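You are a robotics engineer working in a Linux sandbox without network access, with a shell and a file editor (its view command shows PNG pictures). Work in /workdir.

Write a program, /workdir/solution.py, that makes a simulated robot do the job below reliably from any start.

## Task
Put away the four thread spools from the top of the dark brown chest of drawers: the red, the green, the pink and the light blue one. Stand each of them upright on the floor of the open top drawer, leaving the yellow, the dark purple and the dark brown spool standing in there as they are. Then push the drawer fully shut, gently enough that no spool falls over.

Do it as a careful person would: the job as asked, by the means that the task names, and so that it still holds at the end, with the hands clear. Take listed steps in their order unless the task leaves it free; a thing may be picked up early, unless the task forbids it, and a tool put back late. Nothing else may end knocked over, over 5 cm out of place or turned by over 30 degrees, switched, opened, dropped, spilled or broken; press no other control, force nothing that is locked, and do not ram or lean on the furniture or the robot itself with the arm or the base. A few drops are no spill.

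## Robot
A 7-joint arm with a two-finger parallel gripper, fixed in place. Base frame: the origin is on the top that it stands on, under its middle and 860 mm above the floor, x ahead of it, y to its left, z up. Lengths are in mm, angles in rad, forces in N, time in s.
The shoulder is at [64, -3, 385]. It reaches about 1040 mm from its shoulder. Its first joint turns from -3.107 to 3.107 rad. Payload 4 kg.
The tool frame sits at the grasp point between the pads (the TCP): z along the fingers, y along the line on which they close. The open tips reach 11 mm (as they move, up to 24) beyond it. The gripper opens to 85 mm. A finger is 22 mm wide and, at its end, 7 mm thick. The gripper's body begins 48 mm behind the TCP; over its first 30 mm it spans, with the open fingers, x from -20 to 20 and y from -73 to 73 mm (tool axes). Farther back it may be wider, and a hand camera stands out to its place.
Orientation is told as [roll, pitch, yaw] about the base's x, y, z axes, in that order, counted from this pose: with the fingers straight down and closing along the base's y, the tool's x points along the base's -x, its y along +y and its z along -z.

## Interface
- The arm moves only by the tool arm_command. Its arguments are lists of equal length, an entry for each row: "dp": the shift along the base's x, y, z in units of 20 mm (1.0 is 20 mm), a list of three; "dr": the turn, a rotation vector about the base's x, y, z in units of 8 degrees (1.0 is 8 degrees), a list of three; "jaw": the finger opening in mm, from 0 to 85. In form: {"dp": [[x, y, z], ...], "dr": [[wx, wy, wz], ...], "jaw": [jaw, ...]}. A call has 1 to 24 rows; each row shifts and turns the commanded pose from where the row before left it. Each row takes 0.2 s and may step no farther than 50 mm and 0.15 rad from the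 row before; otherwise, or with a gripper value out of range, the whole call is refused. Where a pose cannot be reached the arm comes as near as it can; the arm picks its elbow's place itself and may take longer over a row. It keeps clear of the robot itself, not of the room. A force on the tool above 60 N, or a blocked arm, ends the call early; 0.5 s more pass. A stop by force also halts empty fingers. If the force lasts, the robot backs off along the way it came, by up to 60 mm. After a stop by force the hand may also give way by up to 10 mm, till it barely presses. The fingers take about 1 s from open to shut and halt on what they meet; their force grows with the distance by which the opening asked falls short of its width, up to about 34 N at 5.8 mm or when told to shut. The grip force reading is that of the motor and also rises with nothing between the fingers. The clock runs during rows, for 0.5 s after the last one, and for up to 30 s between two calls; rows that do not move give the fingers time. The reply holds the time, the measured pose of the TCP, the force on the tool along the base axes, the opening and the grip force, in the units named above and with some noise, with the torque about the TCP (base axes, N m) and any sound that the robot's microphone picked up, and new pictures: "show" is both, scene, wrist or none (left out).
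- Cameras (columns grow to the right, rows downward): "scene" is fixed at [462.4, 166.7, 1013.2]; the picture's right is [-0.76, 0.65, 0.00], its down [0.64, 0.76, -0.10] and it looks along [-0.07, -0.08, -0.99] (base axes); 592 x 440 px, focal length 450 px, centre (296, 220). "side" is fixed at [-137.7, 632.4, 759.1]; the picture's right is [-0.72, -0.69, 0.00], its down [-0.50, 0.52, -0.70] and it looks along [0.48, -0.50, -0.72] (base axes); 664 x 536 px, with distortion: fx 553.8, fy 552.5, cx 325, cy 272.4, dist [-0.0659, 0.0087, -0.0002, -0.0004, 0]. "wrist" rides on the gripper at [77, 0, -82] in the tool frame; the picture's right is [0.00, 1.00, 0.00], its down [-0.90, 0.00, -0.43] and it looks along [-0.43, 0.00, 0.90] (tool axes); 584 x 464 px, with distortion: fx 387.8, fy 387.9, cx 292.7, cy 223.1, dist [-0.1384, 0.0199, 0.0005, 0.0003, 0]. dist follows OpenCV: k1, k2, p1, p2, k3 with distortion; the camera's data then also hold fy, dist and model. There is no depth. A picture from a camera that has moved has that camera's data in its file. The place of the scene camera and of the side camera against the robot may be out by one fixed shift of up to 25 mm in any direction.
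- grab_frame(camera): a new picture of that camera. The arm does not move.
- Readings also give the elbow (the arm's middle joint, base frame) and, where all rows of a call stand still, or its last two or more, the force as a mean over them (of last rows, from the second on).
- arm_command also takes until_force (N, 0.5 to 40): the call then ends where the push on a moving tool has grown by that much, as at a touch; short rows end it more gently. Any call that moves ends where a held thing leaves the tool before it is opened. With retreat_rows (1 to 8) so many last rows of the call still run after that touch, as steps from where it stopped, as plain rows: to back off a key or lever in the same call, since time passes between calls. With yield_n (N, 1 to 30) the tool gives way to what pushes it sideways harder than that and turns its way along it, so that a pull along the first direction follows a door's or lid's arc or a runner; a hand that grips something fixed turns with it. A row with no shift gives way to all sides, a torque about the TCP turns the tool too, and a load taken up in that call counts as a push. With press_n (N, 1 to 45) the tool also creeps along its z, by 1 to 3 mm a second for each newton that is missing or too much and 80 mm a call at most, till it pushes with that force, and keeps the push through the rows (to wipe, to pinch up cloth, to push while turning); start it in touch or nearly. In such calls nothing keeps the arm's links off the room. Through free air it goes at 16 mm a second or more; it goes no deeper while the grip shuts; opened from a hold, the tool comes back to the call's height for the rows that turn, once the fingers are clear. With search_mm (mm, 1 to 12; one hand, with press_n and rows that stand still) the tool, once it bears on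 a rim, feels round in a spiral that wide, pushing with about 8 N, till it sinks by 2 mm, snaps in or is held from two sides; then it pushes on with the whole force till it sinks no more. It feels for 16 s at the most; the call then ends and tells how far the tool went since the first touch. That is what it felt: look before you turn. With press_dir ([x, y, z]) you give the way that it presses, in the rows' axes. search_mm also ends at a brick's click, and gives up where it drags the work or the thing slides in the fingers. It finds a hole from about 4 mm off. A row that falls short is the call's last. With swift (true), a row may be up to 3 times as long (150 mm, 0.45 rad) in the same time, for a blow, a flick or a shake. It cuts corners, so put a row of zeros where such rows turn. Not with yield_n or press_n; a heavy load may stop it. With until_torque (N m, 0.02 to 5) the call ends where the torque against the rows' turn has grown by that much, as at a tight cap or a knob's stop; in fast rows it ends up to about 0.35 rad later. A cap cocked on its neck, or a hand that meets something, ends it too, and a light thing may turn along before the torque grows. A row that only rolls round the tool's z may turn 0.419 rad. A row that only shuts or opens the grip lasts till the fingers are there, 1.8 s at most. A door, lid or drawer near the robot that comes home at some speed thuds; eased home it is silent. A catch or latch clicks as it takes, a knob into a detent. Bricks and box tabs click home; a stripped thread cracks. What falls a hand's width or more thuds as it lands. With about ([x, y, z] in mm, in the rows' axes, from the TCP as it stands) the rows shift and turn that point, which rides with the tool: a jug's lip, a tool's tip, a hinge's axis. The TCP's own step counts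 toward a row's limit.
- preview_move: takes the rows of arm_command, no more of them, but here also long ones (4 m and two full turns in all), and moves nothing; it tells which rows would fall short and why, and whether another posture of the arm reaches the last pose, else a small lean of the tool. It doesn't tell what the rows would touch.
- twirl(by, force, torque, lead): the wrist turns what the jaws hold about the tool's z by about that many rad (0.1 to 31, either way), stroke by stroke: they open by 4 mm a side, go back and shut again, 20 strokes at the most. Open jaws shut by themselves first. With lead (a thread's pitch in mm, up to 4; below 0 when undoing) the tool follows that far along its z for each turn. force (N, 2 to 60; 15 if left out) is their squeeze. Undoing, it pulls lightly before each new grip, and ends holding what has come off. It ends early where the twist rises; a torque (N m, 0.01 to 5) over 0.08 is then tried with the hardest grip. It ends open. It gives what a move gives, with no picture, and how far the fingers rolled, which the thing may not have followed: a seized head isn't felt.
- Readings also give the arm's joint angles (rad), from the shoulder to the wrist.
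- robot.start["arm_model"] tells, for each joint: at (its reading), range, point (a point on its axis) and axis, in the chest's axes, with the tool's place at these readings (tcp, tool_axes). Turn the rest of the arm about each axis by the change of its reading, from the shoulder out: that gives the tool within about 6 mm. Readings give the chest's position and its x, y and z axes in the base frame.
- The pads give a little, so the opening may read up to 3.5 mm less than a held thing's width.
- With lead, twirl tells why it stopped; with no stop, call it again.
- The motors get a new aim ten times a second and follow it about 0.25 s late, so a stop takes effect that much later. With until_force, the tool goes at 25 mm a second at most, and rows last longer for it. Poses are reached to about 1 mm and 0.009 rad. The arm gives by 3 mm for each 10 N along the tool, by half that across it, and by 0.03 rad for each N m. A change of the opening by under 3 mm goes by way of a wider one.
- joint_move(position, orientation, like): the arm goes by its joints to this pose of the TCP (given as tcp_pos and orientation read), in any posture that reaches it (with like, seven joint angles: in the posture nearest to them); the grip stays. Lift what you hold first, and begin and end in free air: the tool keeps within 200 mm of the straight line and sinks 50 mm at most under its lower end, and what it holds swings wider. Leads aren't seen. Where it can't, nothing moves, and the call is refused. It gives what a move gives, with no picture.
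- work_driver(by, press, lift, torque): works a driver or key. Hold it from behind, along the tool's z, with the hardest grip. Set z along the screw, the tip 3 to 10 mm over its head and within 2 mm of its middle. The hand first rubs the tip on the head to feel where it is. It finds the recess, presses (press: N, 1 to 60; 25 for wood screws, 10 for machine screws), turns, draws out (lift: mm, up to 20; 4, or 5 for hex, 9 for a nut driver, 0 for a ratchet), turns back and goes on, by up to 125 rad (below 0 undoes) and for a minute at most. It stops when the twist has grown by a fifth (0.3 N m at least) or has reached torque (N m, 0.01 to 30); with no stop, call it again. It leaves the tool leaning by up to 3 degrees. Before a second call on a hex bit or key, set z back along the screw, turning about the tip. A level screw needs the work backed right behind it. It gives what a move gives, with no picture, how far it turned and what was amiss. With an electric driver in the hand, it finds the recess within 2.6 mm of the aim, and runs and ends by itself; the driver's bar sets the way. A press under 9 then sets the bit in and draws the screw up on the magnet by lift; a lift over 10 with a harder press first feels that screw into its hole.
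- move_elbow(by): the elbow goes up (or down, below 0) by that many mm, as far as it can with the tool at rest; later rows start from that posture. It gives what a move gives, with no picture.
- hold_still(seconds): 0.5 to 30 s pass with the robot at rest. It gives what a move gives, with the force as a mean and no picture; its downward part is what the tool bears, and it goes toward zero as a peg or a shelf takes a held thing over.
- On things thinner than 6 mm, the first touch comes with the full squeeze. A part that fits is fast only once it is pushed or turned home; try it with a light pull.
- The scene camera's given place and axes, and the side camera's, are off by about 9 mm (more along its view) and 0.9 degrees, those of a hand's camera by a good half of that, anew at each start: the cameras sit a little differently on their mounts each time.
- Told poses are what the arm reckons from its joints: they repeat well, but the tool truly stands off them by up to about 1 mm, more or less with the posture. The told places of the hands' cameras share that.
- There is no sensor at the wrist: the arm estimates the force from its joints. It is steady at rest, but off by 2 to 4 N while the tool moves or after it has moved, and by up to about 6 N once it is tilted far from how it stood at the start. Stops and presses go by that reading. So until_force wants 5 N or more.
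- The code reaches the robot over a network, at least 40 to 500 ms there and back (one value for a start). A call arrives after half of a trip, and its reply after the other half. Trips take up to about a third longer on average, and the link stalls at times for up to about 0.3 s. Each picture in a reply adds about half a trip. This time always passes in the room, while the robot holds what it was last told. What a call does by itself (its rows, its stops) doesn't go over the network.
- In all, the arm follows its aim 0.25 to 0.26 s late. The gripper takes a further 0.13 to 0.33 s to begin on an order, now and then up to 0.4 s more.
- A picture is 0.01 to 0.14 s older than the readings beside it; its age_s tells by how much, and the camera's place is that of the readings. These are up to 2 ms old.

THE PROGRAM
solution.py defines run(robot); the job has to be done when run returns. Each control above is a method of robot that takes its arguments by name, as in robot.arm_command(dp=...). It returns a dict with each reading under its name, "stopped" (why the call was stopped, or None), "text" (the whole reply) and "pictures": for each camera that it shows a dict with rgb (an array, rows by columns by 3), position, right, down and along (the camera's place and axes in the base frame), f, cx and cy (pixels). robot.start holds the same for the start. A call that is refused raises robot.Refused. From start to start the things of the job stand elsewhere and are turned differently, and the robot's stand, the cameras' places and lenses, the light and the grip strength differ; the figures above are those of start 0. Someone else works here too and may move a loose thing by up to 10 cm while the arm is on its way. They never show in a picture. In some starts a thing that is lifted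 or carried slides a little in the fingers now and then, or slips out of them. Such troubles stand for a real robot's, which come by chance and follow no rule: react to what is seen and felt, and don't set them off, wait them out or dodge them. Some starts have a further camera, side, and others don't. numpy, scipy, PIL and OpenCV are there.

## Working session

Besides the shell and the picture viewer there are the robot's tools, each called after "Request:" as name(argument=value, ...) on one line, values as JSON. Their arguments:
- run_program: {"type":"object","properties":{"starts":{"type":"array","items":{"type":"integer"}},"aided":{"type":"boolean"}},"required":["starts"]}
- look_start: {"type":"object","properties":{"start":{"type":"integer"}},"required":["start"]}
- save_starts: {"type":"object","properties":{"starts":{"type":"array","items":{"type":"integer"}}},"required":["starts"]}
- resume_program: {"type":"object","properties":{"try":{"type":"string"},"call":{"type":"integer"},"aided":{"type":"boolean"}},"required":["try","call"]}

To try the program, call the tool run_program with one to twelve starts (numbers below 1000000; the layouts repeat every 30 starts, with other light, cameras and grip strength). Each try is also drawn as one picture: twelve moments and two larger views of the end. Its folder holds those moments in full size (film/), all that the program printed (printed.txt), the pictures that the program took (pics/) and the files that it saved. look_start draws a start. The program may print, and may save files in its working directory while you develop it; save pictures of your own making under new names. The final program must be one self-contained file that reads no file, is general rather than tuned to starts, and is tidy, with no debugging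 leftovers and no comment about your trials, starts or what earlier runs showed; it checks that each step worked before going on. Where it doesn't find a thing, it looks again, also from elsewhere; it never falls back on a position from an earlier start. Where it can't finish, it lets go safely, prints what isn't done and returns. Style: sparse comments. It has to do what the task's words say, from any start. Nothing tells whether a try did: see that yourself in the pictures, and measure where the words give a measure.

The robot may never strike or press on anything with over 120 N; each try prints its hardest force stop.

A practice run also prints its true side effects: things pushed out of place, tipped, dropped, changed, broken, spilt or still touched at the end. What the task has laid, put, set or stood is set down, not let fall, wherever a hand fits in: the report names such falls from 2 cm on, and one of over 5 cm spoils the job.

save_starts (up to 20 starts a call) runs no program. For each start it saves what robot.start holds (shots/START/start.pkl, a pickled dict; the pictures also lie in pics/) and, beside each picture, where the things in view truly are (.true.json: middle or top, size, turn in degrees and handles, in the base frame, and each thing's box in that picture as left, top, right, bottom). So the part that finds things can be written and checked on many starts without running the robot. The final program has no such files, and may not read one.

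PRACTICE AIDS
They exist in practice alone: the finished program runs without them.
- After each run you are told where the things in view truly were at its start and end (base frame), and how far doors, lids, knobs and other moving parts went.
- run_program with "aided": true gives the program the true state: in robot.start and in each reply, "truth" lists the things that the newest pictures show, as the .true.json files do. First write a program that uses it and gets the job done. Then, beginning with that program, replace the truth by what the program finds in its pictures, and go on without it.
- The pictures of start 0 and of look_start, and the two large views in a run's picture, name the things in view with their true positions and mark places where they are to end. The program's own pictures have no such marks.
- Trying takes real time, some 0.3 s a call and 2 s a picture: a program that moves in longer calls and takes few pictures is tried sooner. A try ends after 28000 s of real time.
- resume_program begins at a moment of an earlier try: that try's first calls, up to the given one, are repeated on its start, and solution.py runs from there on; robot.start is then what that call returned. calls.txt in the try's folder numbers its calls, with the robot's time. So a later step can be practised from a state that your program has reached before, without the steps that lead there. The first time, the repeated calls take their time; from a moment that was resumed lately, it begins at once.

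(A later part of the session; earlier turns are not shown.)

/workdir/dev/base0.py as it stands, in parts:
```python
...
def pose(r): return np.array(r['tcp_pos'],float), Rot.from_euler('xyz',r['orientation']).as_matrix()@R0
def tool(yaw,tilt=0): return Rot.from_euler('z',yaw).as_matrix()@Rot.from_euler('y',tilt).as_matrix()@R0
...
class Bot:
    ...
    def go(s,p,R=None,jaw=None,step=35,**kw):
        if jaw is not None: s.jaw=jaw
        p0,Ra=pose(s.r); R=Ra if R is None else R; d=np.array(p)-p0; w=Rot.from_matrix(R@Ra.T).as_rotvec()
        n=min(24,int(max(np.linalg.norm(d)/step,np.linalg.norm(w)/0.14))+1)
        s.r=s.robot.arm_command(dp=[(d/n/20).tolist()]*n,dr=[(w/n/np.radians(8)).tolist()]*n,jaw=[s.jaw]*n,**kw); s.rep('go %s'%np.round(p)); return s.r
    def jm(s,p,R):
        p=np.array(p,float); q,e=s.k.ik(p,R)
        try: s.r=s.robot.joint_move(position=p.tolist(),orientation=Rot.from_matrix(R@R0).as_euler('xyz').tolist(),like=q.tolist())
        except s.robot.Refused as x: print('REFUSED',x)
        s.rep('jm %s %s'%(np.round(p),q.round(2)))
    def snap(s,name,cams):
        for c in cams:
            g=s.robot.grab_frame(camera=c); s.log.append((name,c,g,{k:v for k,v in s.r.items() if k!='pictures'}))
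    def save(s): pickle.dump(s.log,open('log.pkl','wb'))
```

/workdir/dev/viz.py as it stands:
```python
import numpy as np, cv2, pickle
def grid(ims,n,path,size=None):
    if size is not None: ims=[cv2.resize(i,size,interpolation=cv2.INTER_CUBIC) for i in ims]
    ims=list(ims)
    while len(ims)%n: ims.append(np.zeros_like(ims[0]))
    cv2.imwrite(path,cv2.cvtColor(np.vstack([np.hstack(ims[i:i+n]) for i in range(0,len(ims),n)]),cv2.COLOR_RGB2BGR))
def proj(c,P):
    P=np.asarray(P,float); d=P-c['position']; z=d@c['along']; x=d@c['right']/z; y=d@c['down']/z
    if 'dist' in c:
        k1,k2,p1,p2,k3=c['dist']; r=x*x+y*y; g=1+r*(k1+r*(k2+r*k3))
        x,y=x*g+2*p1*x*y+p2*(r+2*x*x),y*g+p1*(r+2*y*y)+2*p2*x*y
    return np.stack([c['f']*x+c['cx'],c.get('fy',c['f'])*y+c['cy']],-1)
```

View /workdir/m1.png

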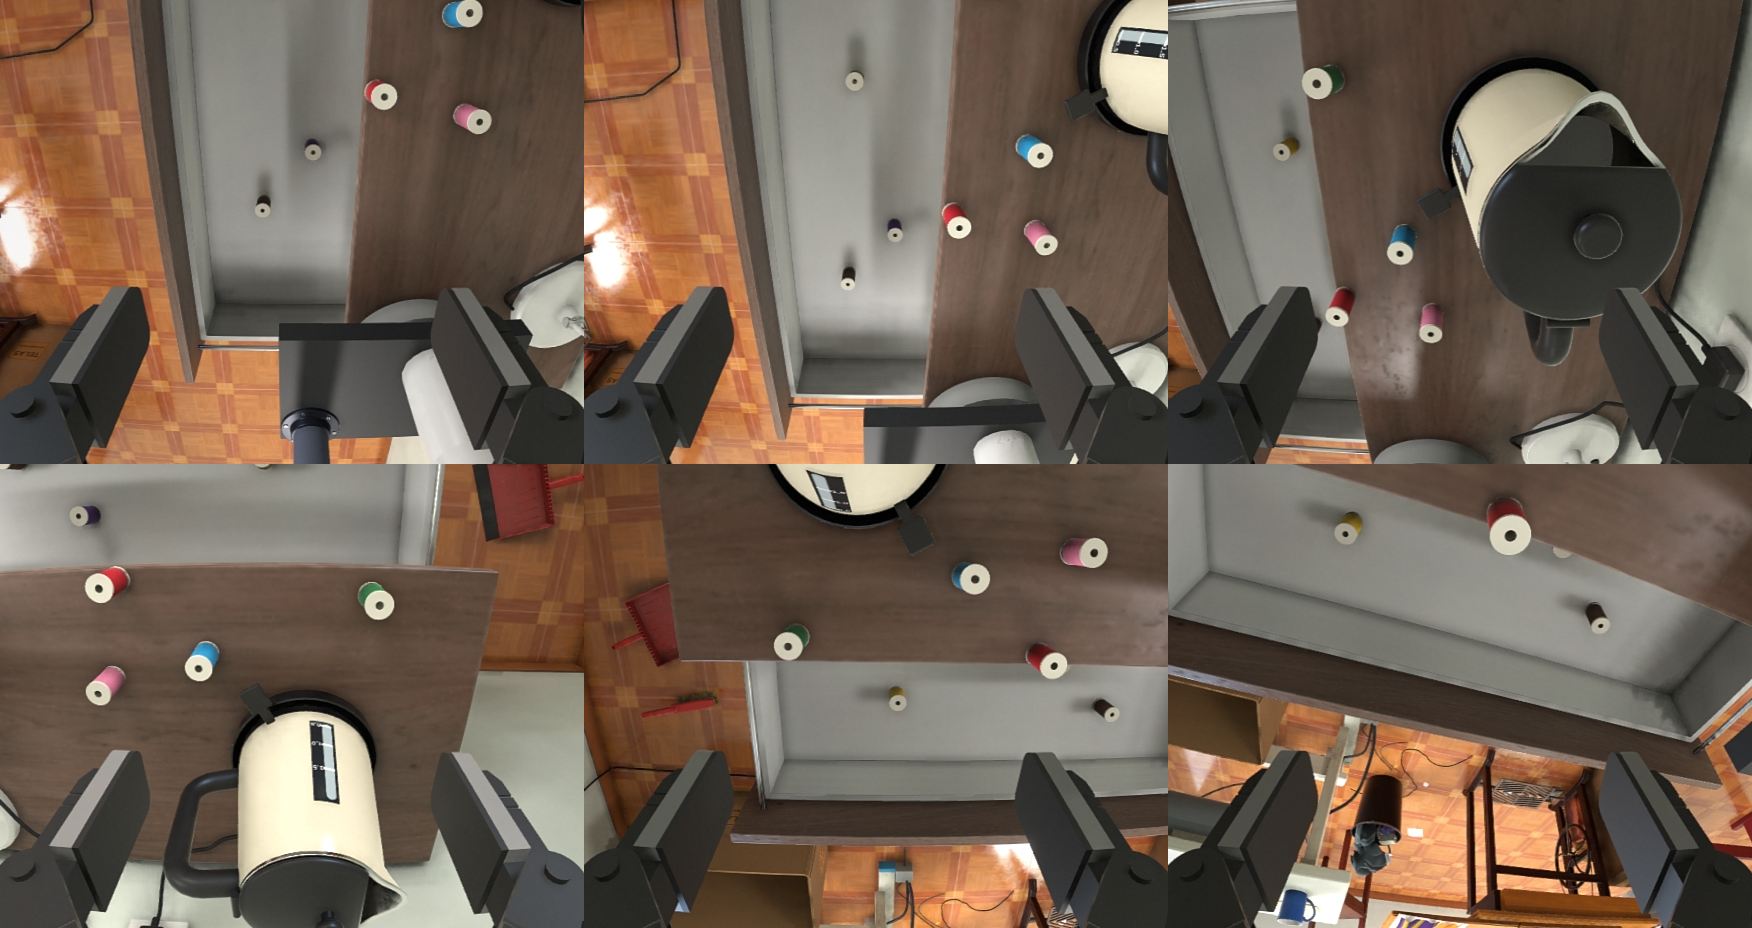

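View /workdir/m2.png

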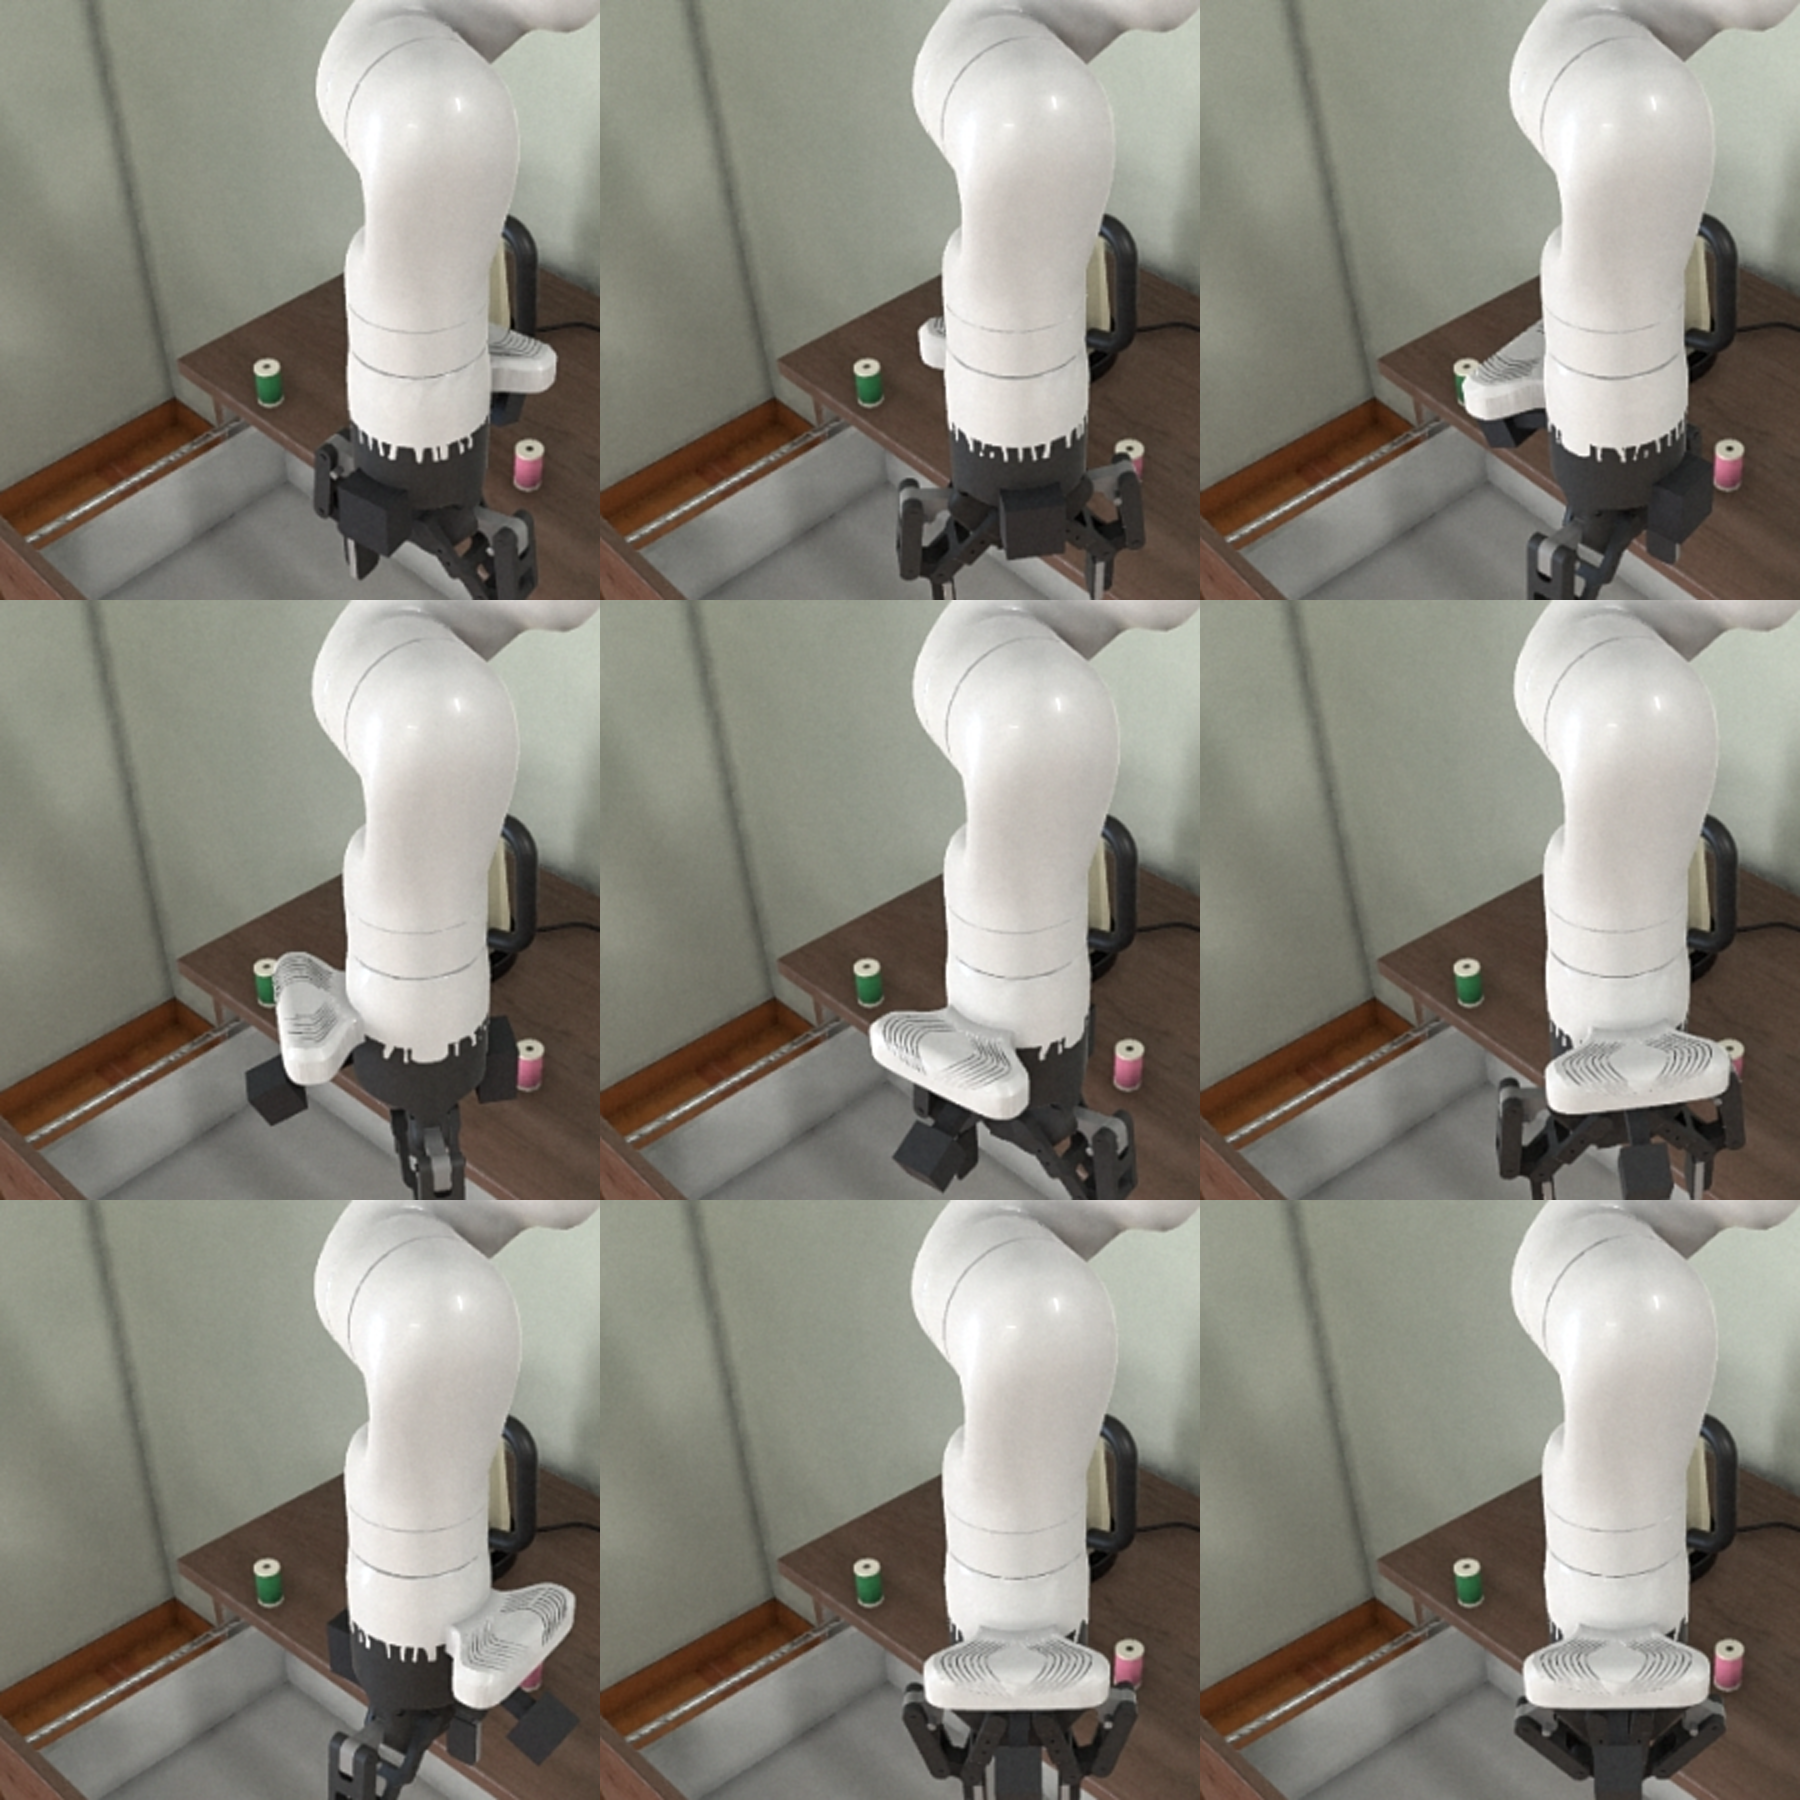

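```bash
cd /workdir; cat > dev/e2.py <<'E'
def run(robot):
    b=Bot(robot)
    b.go([330,380,400],tool(0))
    b.jm([400,200,450],tool(np.pi))
    H=tool(np.pi,np.pi/2)
    b.jm([620,160,600],H)
    for j in (85,48,27):
        b.go([620,160,600],H,jaw=j); b.r=robot.hold_still(seconds=1); b.snap('top%d'%j,['scene'])
    H2=Rot.from_euler('x',np.pi/2).as_matrix()@H
    b.jm([620,160,600],H2); b.snap('side',['scene'])
    b.go([620,160,600],jaw=85)
    b.jm([500,300,400],tool(np.pi))
    b.jm([500,480,100],tool(np.pi*1.5,0.2)); b.snap('front',['wrist'])
    b.go([350,520,20],tool(np.pi*1.5,0.0)); b.snap('front2',['wrist'])
    b.go([550,450,100],tool(np.pi*1.2,0.0)); b.snap('front3',['wrist'])
    b.go([506,15,150],tool(np.pi*1.2,0.0)); b.snap('near',['wrist'])
    b.go([506,15,70],tool(np.pi*1.0,0.0)) if False else None
    b.save()
E
python3 - <<'E'
import re
s=open('/workdir/dev/e2.py').read()
s=s.replace("    b.go([506,15,150],tool(np.pi*1.2,0.0)); b.snap('near',['wrist'])\n    b.go([506,15,70],tool(np.pi*1.0,0.0)) if False else None\n",
"    b.go([415,99,150],tool(np.pi*1.4,0.0)); b.snap('near',['wrist'])\n    b.go([415,99,70]); b.snap('near2',['wrist'])\n    b.go([415,99,29],step=15); b.snap('near3',['wrist'])\n    b.go([415,99,29],jaw=0); b.snap('near4',['wrist'])\n    b.go([415,99,80],step=15); b.snap('near5',['wrist'])\n    b.go([415,99,20],step=5,until_force=7); b.go(b.r['tcp_pos'],jaw=50); b.snap('near6',['wrist']); b.go([415,99,150])\n")
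open('/workdir/dev/e2.py','w').write(s)
E
cat dev/base0.py dev/e2.py > solution.py
```

```text
(no output)
```

Request:
run_program(starts=[0], aided=true)

```text
start 0: the program ran to its end; ended at 67 s after 36 calls; force stops 0; side effects: none; picture: runs/005_start0/film.png
truly, at the start (base frame, mm): thread spool middle [415.0, 99.0, 23.0], turned 93.0 degrees; top chest drawer inside top [350.0, 193.0, -217.0], turned 180.0 degrees; thread spool middle [685.0, 82.0, 23.0], turned -43.0 degrees; thread spool middle [506.0, 15.0, 23.0], turned 123.0 degrees; thread spool middle [391.0, -15.0, 23.0], turned 66.0 degrees; top chest drawer middle [350.0, 256.0, -169.0], slid to 300.0 (shut 0.0, open 343.0)
truly, at the end (base frame, mm): thread spool middle [415.0, 99.0, 23.0], turned 94.0 degrees; top chest drawer inside top [350.0, 193.0, -217.0], turned 180.0 degrees; thread spool middle [685.0, 82.0, 23.0], turned -43.0 degrees; thread spool middle [506.0, 15.0, 23.0], turned 123.0 degrees; thread spool middle [391.0, -15.0, 23.0], turned 66.0 degrees; top chest drawer middle [350.0, 256.0, -169.0], slid to 300.0 (shut 0.0, open 343.0); kettle switch middle [562.0, -24.0, 38.0], turned to 0.0 degrees (shut 0.0, open 14.0); kettle middle [586.0, -120.0, 114.0], turned 180.0 degrees; kettle lid middle [614.0, -121.0, 215.0], turned to -0.0 degrees (shut 0.0, open 82.0); kettle base middle [618.0, -120.0, 12.0], turned 180.0 degrees; thread spool middle [290.0, 163.0, -195.0], turned -12.0 degrees; thread spool middle [560.0, 233.0, -195.0], turned 5.0 degrees; desk lamp cord middle [198.0, -226.0, 38.0]; kettle base cord middle [478.0, -286.0, 23.0]; kettle base plug middle [420.0, -338.0, 140.0], turned 180.0 degrees; thread spool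 middle [180.0, 253.0, -195.0], turned 150.0 degrees
truly, parts that move: top chest drawer slides from 0 (shut) to 343 (open) mm: 300 at the start, 300 to 300 on the way, 300 at the end; kettle switch turns from 0 (shut) to 14 (open) degrees: 0 at the start, 0 to 0 on the way, 0 at the end; kettle lid turns from 0 (shut) to 82 (open) degrees: -0 at the start, -0 to -0 on the way, -0 at the end
 [620 160 600] [620.1, 160.4, 599.5] [0.876, 1.569, -2.269] [0.525, 0.138, -0.049, 2.129, 2.346, 0.874, -2.553] None 24.3 [2.1, 0.0, -0.3] 27.2 0.1
jm [620. 160. 600.] [ 0.57  0.13  0.    2.13  2.36  0.87 -4.14] [620.2, 159.8, 600.2] [-1.573, 0.005, 1.571] [1.663, 0.829, 1.88, 2.162, 0.464, -0.571, -2.773] None 33.4 [1.4, -2.0, -2.6] 27.2 0.0
go [620 160 600] [619.4, 160.2, 600.0] [-1.567, 0.0, 1.571] [1.67, 0.822, 1.878, 2.159, 0.466, -0.56, -2.773] None 35.1 [1.0, -2.0, -2.2] 85.2 0.0
jm [500. 300. 400.] [ 0.6   0.55  0.    1.13 -0.    1.46 -0.6 ] [499.9, 300.3, 399.6] [0.0, 0.002, -3.14] [0.595, 0.55, -0.002, 1.129, 0.002, 1.461, -0.597] None 42.7 [-0.7, 0.1, -0.4] 85.2 0.1
jm [500. 480. 100.] [ 0.76  1.03  0.    1.21 -0.21  0.77  0.95] [500.0, 480.1, 100.4] [0.0, 0.197, -1.573] [0.768, 1.035, 0.021, 1.208, -0.23, 0.777, 0.965] None 48.0 [-2.6, 1.8, 1.0] 85.2 0.0
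go [350 520  20] [350.1, 520.6, 19.7] [0.006, 0.002, -1.569] [1.131, 1.14, 0.134, 1.265, -0.175, 0.745, 0.628] None 49.7 [-0.2, 1.7, -0.6] 85.2 0.0
go [550 450 100] [550.0, 449.1, 99.7] [-0.007, 0.002, -2.515] [0.874, 1.168, 0.374, 0.908, -0.389, 1.122, 0.08] None 51.8 [-0.4, 0.4, 0.0] 85.2 0.1
go [415  99 150] [414.5, 100.2, 150.7] [-0.002, 0.002, -1.88] [0.38, 0.565, 0.152, 2.108, -0.182, 0.48, 1.171] None 54.9 [-1.4, 2.0, -0.2] 85.2 0.1
go [415  99  70] [415.3, 98.5, 69.3] [-0.004, -0.002, -1.882] [0.318, 0.778, 0.072, 2.126, -0.211, 0.248, 1.199] None 56.2 [-0.5, 1.2, 1.4] 85.2 0.1
go [415  99  29] [416.0, 98.9, 29.7] [-0.002, 0.0, -1.882] [0.295, 0.887, 0.038, 2.115, -0.211, 0.147, 1.199] None 57.5 [-2.1, -0.1, -0.6] 85.2 0.0
go [415  99  29] [413.7, 98.9, 28.5] [-0.004, 0.0, -1.882] [0.293, 0.888, 0.037, 2.121, -0.211, 0.14, 1.197] None 58.9 [-2.2, 0.0, -1.3] 26.0 33.2
go [415  99  80] [415.3, 98.9, 80.6] [-0.004, 0.0, -1.882] [0.321, 0.747, 0.073, 2.128, -0.19, 0.276, 1.176] None 60.4 [-0.4, -0.1, -1.5] 26.0 33.5
go [415  99  20] [415.4, 99.1, 28.7] [-0.004, 0.0, -1.882] [0.291, 0.89, 0.033, 2.115, -0.188, 0.143, 1.176] stopped in row 13: the force on the tool changed by as much as was asked; the commanded pose now lies on the row's line, as far along as the tool got 63.8 [0.4, 1.7, 1.4] 26.0 33.8
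go [415.  99.  29.] [415.3, 99.2, 28.6] [-0.004, 0.0, -1.882] [0.291, 0.89, 0.033, 2.115, -0.188, 0.141, 1.176] None 65.1 [0.1, 1.7, 0.8] 50.1 0.1
go [415  99 150] [414.3, 98.4, 150.9] [-0.002, 0.0, -1.882] [0.346, 0.564, 0.108, 2.108, -0.129, 0.478, 1.121] None 66.7 [0.0, -0.3, -0.3] 50.1 0.0
```

```bash
cd /workdir; python3 - <<'E'
import sys; sys.path.insert(0,'dev')
from viz import *
from base0 import pose
L=pickle.load(open('runs/005_start0/log.pkl','rb'))
grid([g['pictures'][c]['rgb'] for n,c,g,r in L if c=='wrist'][:9],3,'m1.png',(526,418))
ims=[]
for n,c,g,r in L:
    if c=='scene':
        p,R=pose(r); cam=g['pictures'][c]
        a,z=np.meshgrid(np.arange(-120,120,.5),np.arange(-280,40,.5))
        ax=R[:,0] if n=='side' else R[:,1]
        P=p+a[...,None]*ax+z[...,None]*R[:,2]
        uv=proj(cam,P).astype('f4'); im=cv2.remap(cam['rgb'],uv[...,0],uv[...,1],cv2.INTER_CUBIC)
        im=(255*(im/255)**.7).astype('u1')
        for t in range(-120,120,20):
            cv2.line(im,((t+120)*2,0),((t+120)*2,640),(0,255,0) if t==0 else (0,160,255),1); cv2.putText(im,str(t),((t+120)*2,635),0,.35,(255,255,0))
        for t in range(-280,40,20):
            cv2.line(im,(0,(t+280)*2),(480,(t+280)*2),(0,255,0) if t==0 else (0,160,255),1); cv2.putText(im,str(t),(0,(t+280)*2),0,.4,(255,255,0))
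        ims.append(im)
grid(ims,4,'m2.png')
E
```

```text
(no output)
```

View /workdir/m1.png

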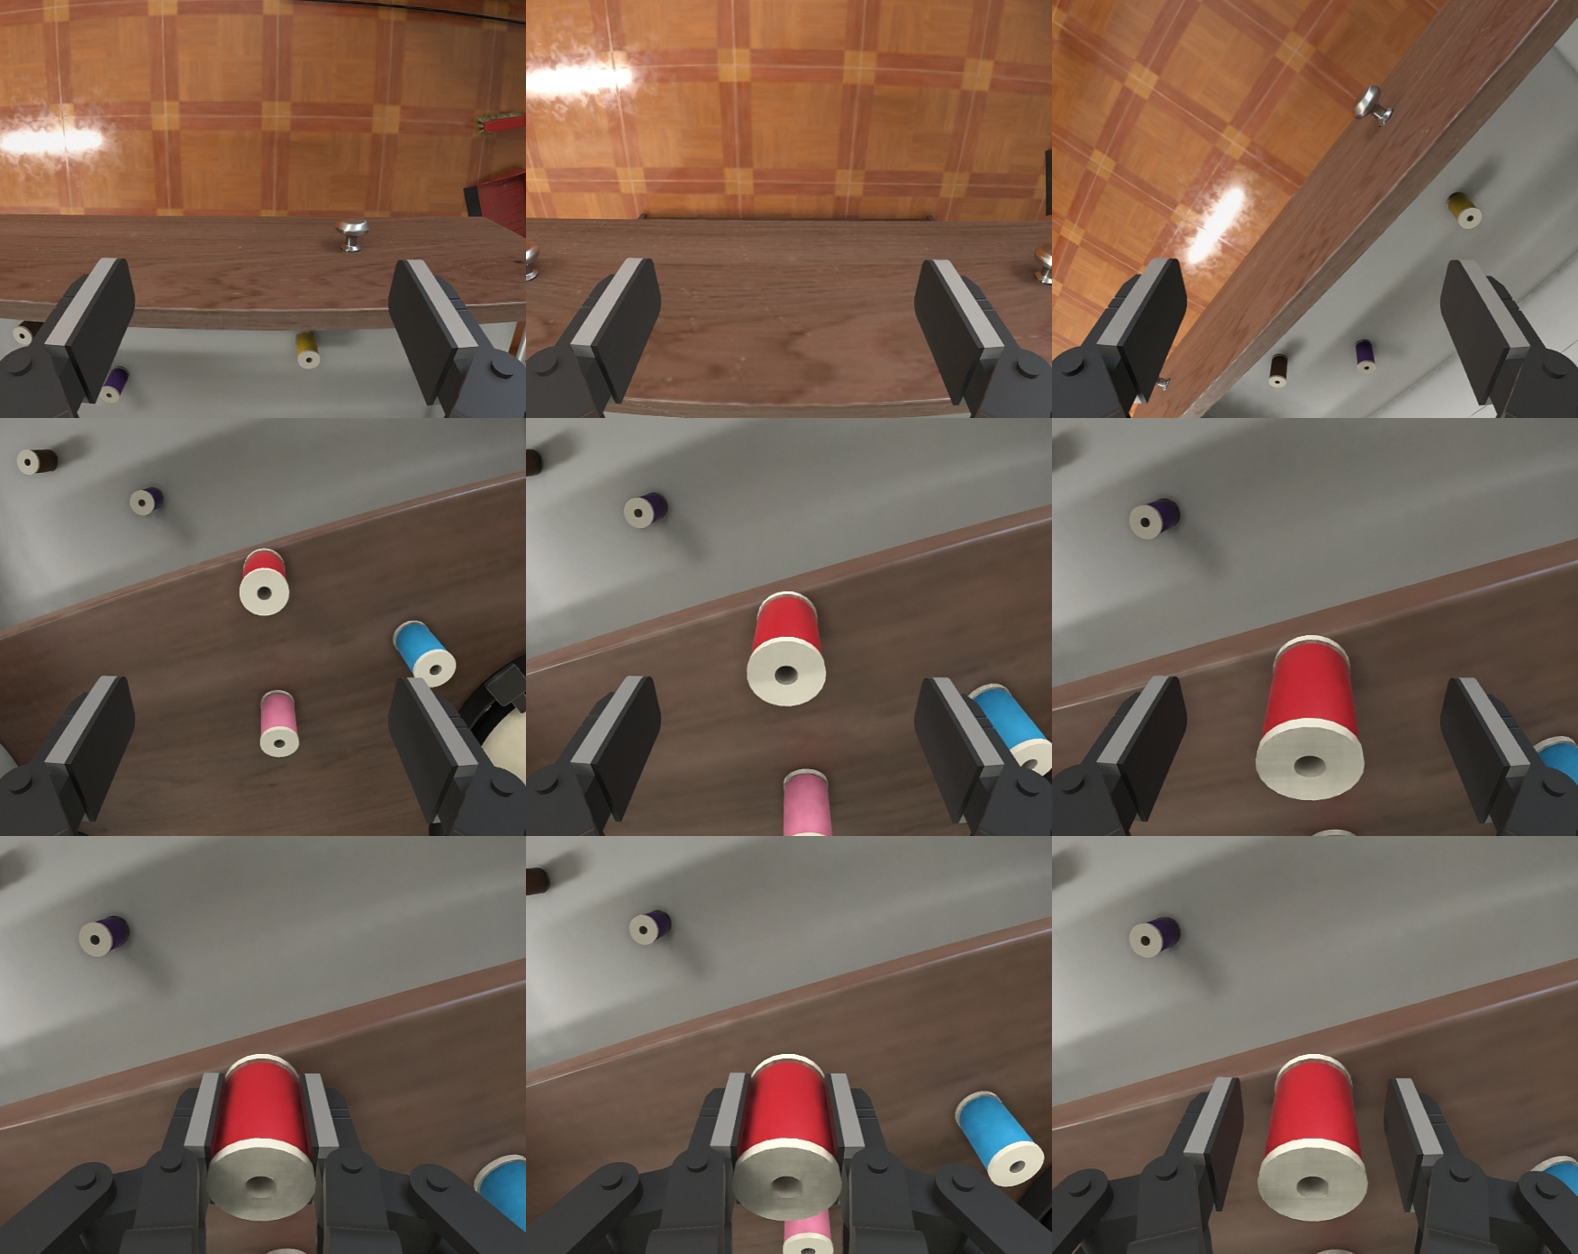

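View /workdir/m2.png

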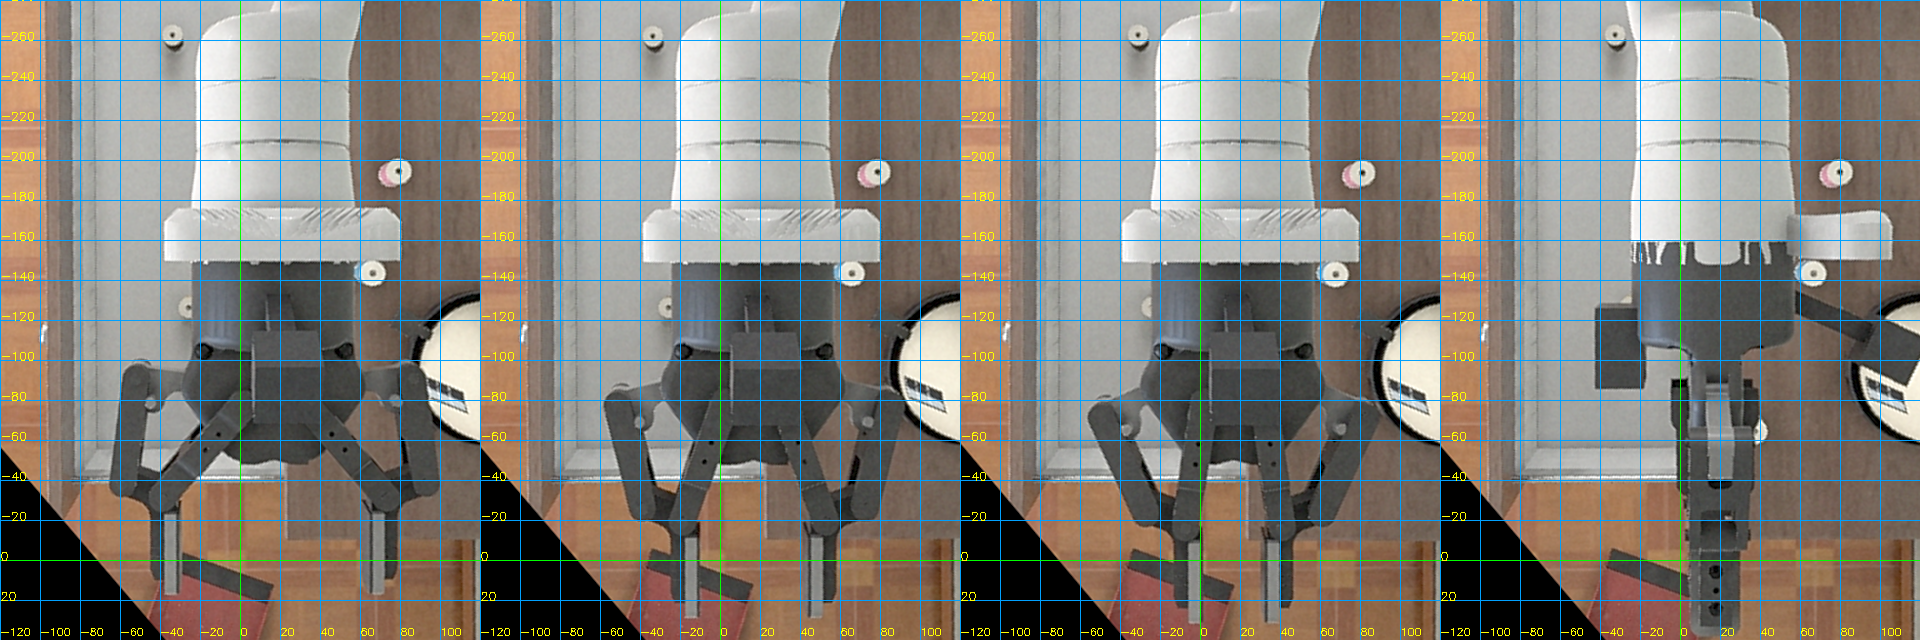

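```bash
cd /workdir; cat > dev/v0.py <<'E'
import numpy as np, cv2, pickle
from scipy.spatial.transform import Rotation as Rot
from scipy.optimize import least_squares
class View:
    def __init__(s,pic,fix=np.zeros(6)):
        s.rgb=pic['rgb']; s.pic=pic
        s.K=np.array([[pic['f'],0,pic['cx']],[0,pic.get('fy',pic['f']),pic['cy']],[0,0,1]]); s.dist=np.array(pic.get('dist',np.zeros(5)),float)
        s.M0=Rot.from_matrix(np.array([pic['right'],pic['down'],pic['along']]).T).as_matrix(); s.C0=np.array(pic['position'],float); s.place(fix)
    def place(s,fix):
        s.C=s.C0+s.M0@fix[:3]; s.M=s.M0@Rot.from_rotvec(fix[3:]).as_matrix(); return s
    def project(s,P):
        d=(np.asarray(P,float)-s.C)@s.M; z=np.maximum(d[...,2],1e-3); x=d[...,0]/z; y=d[...,1]/z
        k1,k2,p1,p2,k3=s.dist; r=np.minimum(x*x+y*y,2); g=1+r*(k1+r*(k2+r*k3))
        return np.stack([s.K[0,0]*(x*g+2*p1*x*y+p2*(r+2*x*x))+s.K[0,2],s.K[1,1]*(y*g+p1*(r+2*y*y)+2*p2*x*y)+s.K[1,2]],-1)
    def rays(s,uv):
        n=cv2.undistortPointsIter(np.array(uv,float).reshape(-1,1,2),s.K,s.dist,None,None,(3,30,1e-8)).reshape(-1,2)
        return np.c_[n,np.ones(len(n))]@s.M.T
    def onz(s,uv,z):
        d=s.rays(uv); return s.C+d*((z-s.C[2])/d[:,2])[:,None]
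    def sample(s,img,P):
        uv=s.project(P).astype('f4'); return cv2.remap(img,uv[...,0],uv[...,1],cv2.INTER_LINEAR)
def rim(v,gray,c):
    a=np.linspace(0,2*np.pi,48,endpoint=False); D=np.c_[np.cos(a),np.sin(a),0*a]; rr=np.arange(9,20,.25)
    for it in range(2):
        g=v.sample(gray,c+D[:,None]*rr[:,None]); e=g[:,:-4]-g[:,4:]; k=e.argmax(1); P=c+D*(rr[k+2])[:,None]
        f=least_squares(lambda x:np.hypot(*(P[:,:2]-x[:2]).T)-x[2],[c[0],c[1],14],loss='cauchy',f_scale=.3)
        c=np.r_[f.x[:2],c[2]]
    return c,f.x[2],np.mean(abs(f.fun)<.7)
E
python3 - <<'E'
import sys; sys.path.insert(0,'dev')
from v0 import *
import viz
L=pickle.load(open('runs/004_start0/log.pkl','rb'))+pickle.load(open('runs/005_start0/log.pkl','rb'))
S=np.array([[415,99,45],[685,82,45],[506,15,45],[391,-15,45],[290,163,-172],[560,233,-172],[180,253,-172.]])
V=[View(g['pictures'][c]) for n,c,g,r in L if c=='wrist' and n not in('near4','near5','near3','near6')]
obs=[]
for v in V:
    gray=cv2.GaussianBlur(v.rgb.astype('f4').min(2),(0,0),.6)
    for i,s in enumerate(S):
        x,y=np.meshgrid(np.arange(-30,30.1,.5),np.arange(-30,30.1,.5)); im=v.sample(gray,s+np.dstack([x,y,0*x]))
        r=np.hypot(*np.meshgrid(np.arange(-17,17.1,.5),np.arange(-17,17.1,.5))); T=np.where(r<3.7,0,np.where(r<14,1,.5)).astype('f4')
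        m=cv2.matchTemplate(im,T,cv2.TM_CCOEFF_NORMED); _,sc,_,(a,b)=cv2.minMaxLoc(m)
        if sc>.45:
            c,rad,q=rim(v,gray,s+[a*.5-13,b*.5-13,0])
            if q>.6 and abs(rad-14)<1.5: obs.append((v,i,v.project(c),rad,sc,q))
def res(x):
    return np.concatenate([(v.place(x).onz(uv,S[i,2])[0]-S[i])[:2] for v,i,uv,*_ in obs])
print(len(obs),np.abs(res(np.zeros(6))).mean())
f=least_squares(res,np.zeros(6),loss='soft_l1'); print(f.x.round(4),np.abs(f.fun).mean(),np.abs(f.fun).max())
print(np.round([o[3] for o in obs],1),np.round([o[4] for o in obs],2))
pickle.dump(f.x,open('dev/fix0.pkl','wb'))
E
```

```text
47 5.234561220738729
[ 1.3328e+00  1.3499e+00  6.4278e+00 -1.1300e-02  1.3000e-03 -5.2000e-03] 1.255227119507179 4.521803068900681
[14.5 14.8 14.8 14.1 14.  14.5 14.7 14.6 14.2 14.  13.9 14.4 14.3 14.4
 14.2 14.1 14.8 14.5 14.6 14.9 14.5 14.4 14.4 14.3 14.4 14.  14.1 14.2
 14.1 14.  15.4 14.5 14.2 14.4 14.4 14.2 14.1 14.2 14.1 13.8 14.6 15.2
 15.2 14.4 14.3 15.  14.4] [0.88 0.82 0.81 0.75 0.61 0.89 0.86 0.79 0.7  0.76 0.6  0.8  0.84 0.89
 0.84 0.66 0.89 0.88 0.87 0.79 0.71 0.84 0.87 0.9  0.86 0.72 0.59 0.84
 0.74 0.63 0.78 0.75 0.72 0.75 0.71 0.72 0.75 0.68 0.71 0.62 0.88 0.74
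 0.76 0.74 0.63 0.79 0.71]
```

```bash
cd /workdir; cat >> dev/v0.py <<'E'
def hole(v,gray,c):
    a=np.linspace(0,2*np.pi,32,endpoint=False); D=np.c_[np.cos(a),np.sin(a),0*a]; rr=np.arange(0,9,.2)
    for it in range(3):
        g=v.sample(gray,c+D[:,None]*rr[:,None]); e=g[:,4:]-g[:,:-4]; w=np.maximum(e-.5*e.max(1,keepdims=True),0)+1e-9; r=(w*rr[2:-2]).sum(1)/w.sum(1); P=c+D*r[:,None]
        f=least_squares(lambda x:np.hypot(*(P[:,:2]-x[:2]).T)-x[2],[c[0],c[1],4],loss='cauchy',f_scale=.3)
        c=np.r_[f.x[:2],c[2]]
    return c,f.x[2],np.mean(abs(f.fun)<.5)
E
python3 - <<'E'
import sys; sys.path.insert(0,'dev')
from v0 import *
import viz
L=pickle.load(open('runs/004_start0/log.pkl','rb'))+pickle.load(open('runs/005_start0/log.pkl','rb'))
S=np.array([[415,99,45],[685,82,45],[506,15,45],[391,-15,45],[290,163,-172],[560,233,-172],[180,253,-172.]])
V=[View(g['pictures'][c]) for n,c,g,r in L if c=='wrist' and n not in('near4','near5','near6')]
obs=[]
for v in V:
    gray=cv2.GaussianBlur(v.rgb.astype('f4').min(2),(0,0),.6)
    for i,s in enumerate(S):
        x,y=np.meshgrid(np.arange(-30,30.1,.5),np.arange(-30,30.1,.5)); im=v.sample(gray,s+np.dstack([x,y,0*x]))
        r=np.hypot(*np.meshgrid(np.arange(-17,17.1,.5),np.arange(-17,17.1,.5))); T=np.where(r<3.7,0,np.where(r<14,1,.5)).astype('f4')
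        m=cv2.matchTemplate(im,T,cv2.TM_CCOEFF_NORMED); _,sc,_,(a,b)=cv2.minMaxLoc(m)
        if sc>.55:
            c,rad,q=hole(v,gray,s+[a*.5-13,b*.5-13,0])
            if q>.6: obs.append((v,i,v.project(c),rad,sc,q))
def res(x):
    return np.concatenate([(v.place(x).onz(uv,S[i,2])[0]-S[i])[:2] for v,i,uv,*_ in obs])
print(len(obs),np.abs(res(np.zeros(6))).mean())
f=least_squares(res,np.zeros(6),loss='soft_l1'); print(f.x.round(4),np.abs(f.fun).mean(),np.abs(f.fun).max())
print(np.round([o[3] for o in obs],1))
for k,v in enumerate(V): print(k,v.C.round(),[(o[1],*r.round(1).tolist()) for o,r in zip(obs,f.fun.reshape(-1,2)) if o[0] is v])
pickle.dump(f.x,open('dev/fix0.pkl','wb'))
E
```

```text
51 5.065182613282604
[ 1.5302e+00  6.6890e-01  6.9270e+00 -1.1800e-02  1.3000e-03 -6.2000e-03] 1.2321775194717084 4.620420662260813
[3.8 3.9 3.8 3.5 3.3 3.7 3.8 3.7 3.3 3.6 3.3 3.7 3.9 3.7 3.5 3.4 3.9 3.9
 3.8 3.9 3.6 3.8 3.8 3.9 3.9 3.4 3.4 4.  3.6 3.6 3.8 3.6 3.6 3.7 3.6 3.4
 3.8 3.7 3.7 3.7 3.8 3.4 4.1 4.  4.  3.9 3.9 4.2 4.  4.3 4. ]
0 [472. 198. 476.] [(0, -0.8, -1.0), (2, -1.2, -0.7), (3, -0.8, -0.6), (4, -0.6, -0.5), (6, -0.4, -0.5)]
1 [622. 197. 455.] [(0, -0.4, -1.1), (2, -0.8, -0.9), (3, -0.3, -0.7), (4, -0.6, -0.4), (5, -1.0, -1.4), (6, -0.1, -0.6)]
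2 [722. -53. 406.] [(0, 0.4, -2.2), (1, -0.4, -2.9), (2, 0.2, -2.2), (3, 0.3, -1.8), (5, -0.2, -2.5)]
3 [600. 173. 406.] [(0, -1.3, -0.5), (1, -1.9, -0.5), (2, -1.6, -0.4), (3, -1.7, -0.5), (4, -2.2, -0.7)]
4 [598. -17. 413.] [(0, -1.1, -3.2), (1, -2.1, -3.1), (2, -1.6, -2.8), (3, -1.1, -2.7), (5, -1.0, -3.9), (6, 0.6, -3.9)]
5 [476.  11. 301.] [(0, -1.6, -2.5), (5, -1.9, -3.0), (6, 0.5, -3.0)]
6 [148. 372. 326.] [(0, -3.1, -0.0), (3, -2.7, -0.3), (4, -3.4, -1.1), (6, -2.9, -1.2)]
7 [148. 372. 327.] [(4, -3.1, -1.0), (5, -4.6, -1.2), (6, -2.7, -1.1)]
8 [500. 536. 189.] [(4, -1.9, 0.1), (5, -2.1, 1.0), (6, -1.9, -0.1)]
9 [347. 596. 102.] []
10 [609. 489. 176.] [(5, -0.5, -0.2), (6, -0.3, -0.7)]
11 [437. 168. 227.] [(0, -0.2, -0.5), (2, -1.1, 0.1), (3, -0.5, -0.0), (4, -0.9, -0.9), (6, -0.5, -1.1)]
12 [438. 167. 145.] [(0, 0.1, 0.5), (4, -0.4, -0.3)]
13 [439. 167. 106.] [(0, 0.3, 0.6), (4, -0.5, -0.6)]
```

```bash
cd /workdir; python3 - <<'E'
import sys; sys.path.insert(0,'dev')
from v0 import *
import viz
fix=pickle.load(open('dev/fix0.pkl','rb'))
L=pickle.load(open('runs/004_start0/log.pkl','rb'))+pickle.load(open('runs/005_start0/log.pkl','rb'))
V={n:View(g['pictures'][c],fix) for n,c,g,r in L if c=='wrist'}
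vv,zz=np.meshgrid(np.arange(-20,460,.5),np.arange(20,-280,-.5))
out=np.zeros(vv.shape+(3,),'f4')
cols={'b':(1,0,0),'f':(0,1,0),'f2':(0,.5,1),'front':(1,1,0),'front2':(1,0,1),'d':(0,1,1),'front3':(1,.5,0),'near':(.6,.6,.6)}
for n,col in cols.items():
    v=V[n]; img=np.log(v.rgb.astype('f4')+8); img=np.dstack([img,np.ones(img.shape[:2],'f4')]); acc=0
    uc={'b':380,'f':560,'f2':430,'front':500,'front2':350,'d':640,'front3':560,'near':470}[n]
    for u in np.arange(uc-30,uc+30,3): acc=acc+v.sample(img,np.dstack([0*vv+u,vv,zz]))
    m=acc[...,:3]/np.maximum(acc[...,3:],1e-3); m=cv2.GaussianBlur(m,(0,0),1)
    g=np.sqrt((np.gradient(m,axis=0)**2+np.gradient(m,axis=1)**2).sum(2))*(acc[...,3]>19.5)
    out+=np.clip(g/.08,0,1)[...,None]**1.5*np.array(col)*160
out=cv2.resize(np.clip(out,0,255).astype('u1'),None,fx=1.7,fy=1.7)
for t in range(-20,460,20): x=int((t+20)*3.4); cv2.line(out,(x,0),(x,2000),(50,50,50)); cv2.putText(out,str(t),(x,1010),0,.45,(255,255,255))
for t in range(0,-280,-20): y=int((20-t)*3.4); cv2.line(out,(0,y),(2000,y),(50,50,50)); cv2.putText(out,str(t),(0,y),0,.45,(255,255,255))
viz.grid([out],1,'m1.png')
ims=[]
x,y=np.meshgrid(np.arange(-200,900,1.5),np.arange(480,-400,-1.5))
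for n,z in (('c',0),('d',0),('e',0),('f',-25)):
    im=V[n].sample(V[n].rgb,np.dstack([x,y,0*x+z]))
    for t in range(-200,900,50): a=int((t+200)/1.5); cv2.line(im,(a,0),(a,2000),(0,120,255)); cv2.putText(im,str(t),(a,580),0,.35,(255,255,0))
    for t in range(-400,480,50): a=int((480-t)/1.5); cv2.line(im,(0,a),(2000,a),(0,120,255)); cv2.putText(im,str(t),(0,a),0,.35,(255,255,0))
    ims.append(im)
viz.grid(ims,2,'m2.png')
E
```

```text
(no output)
```

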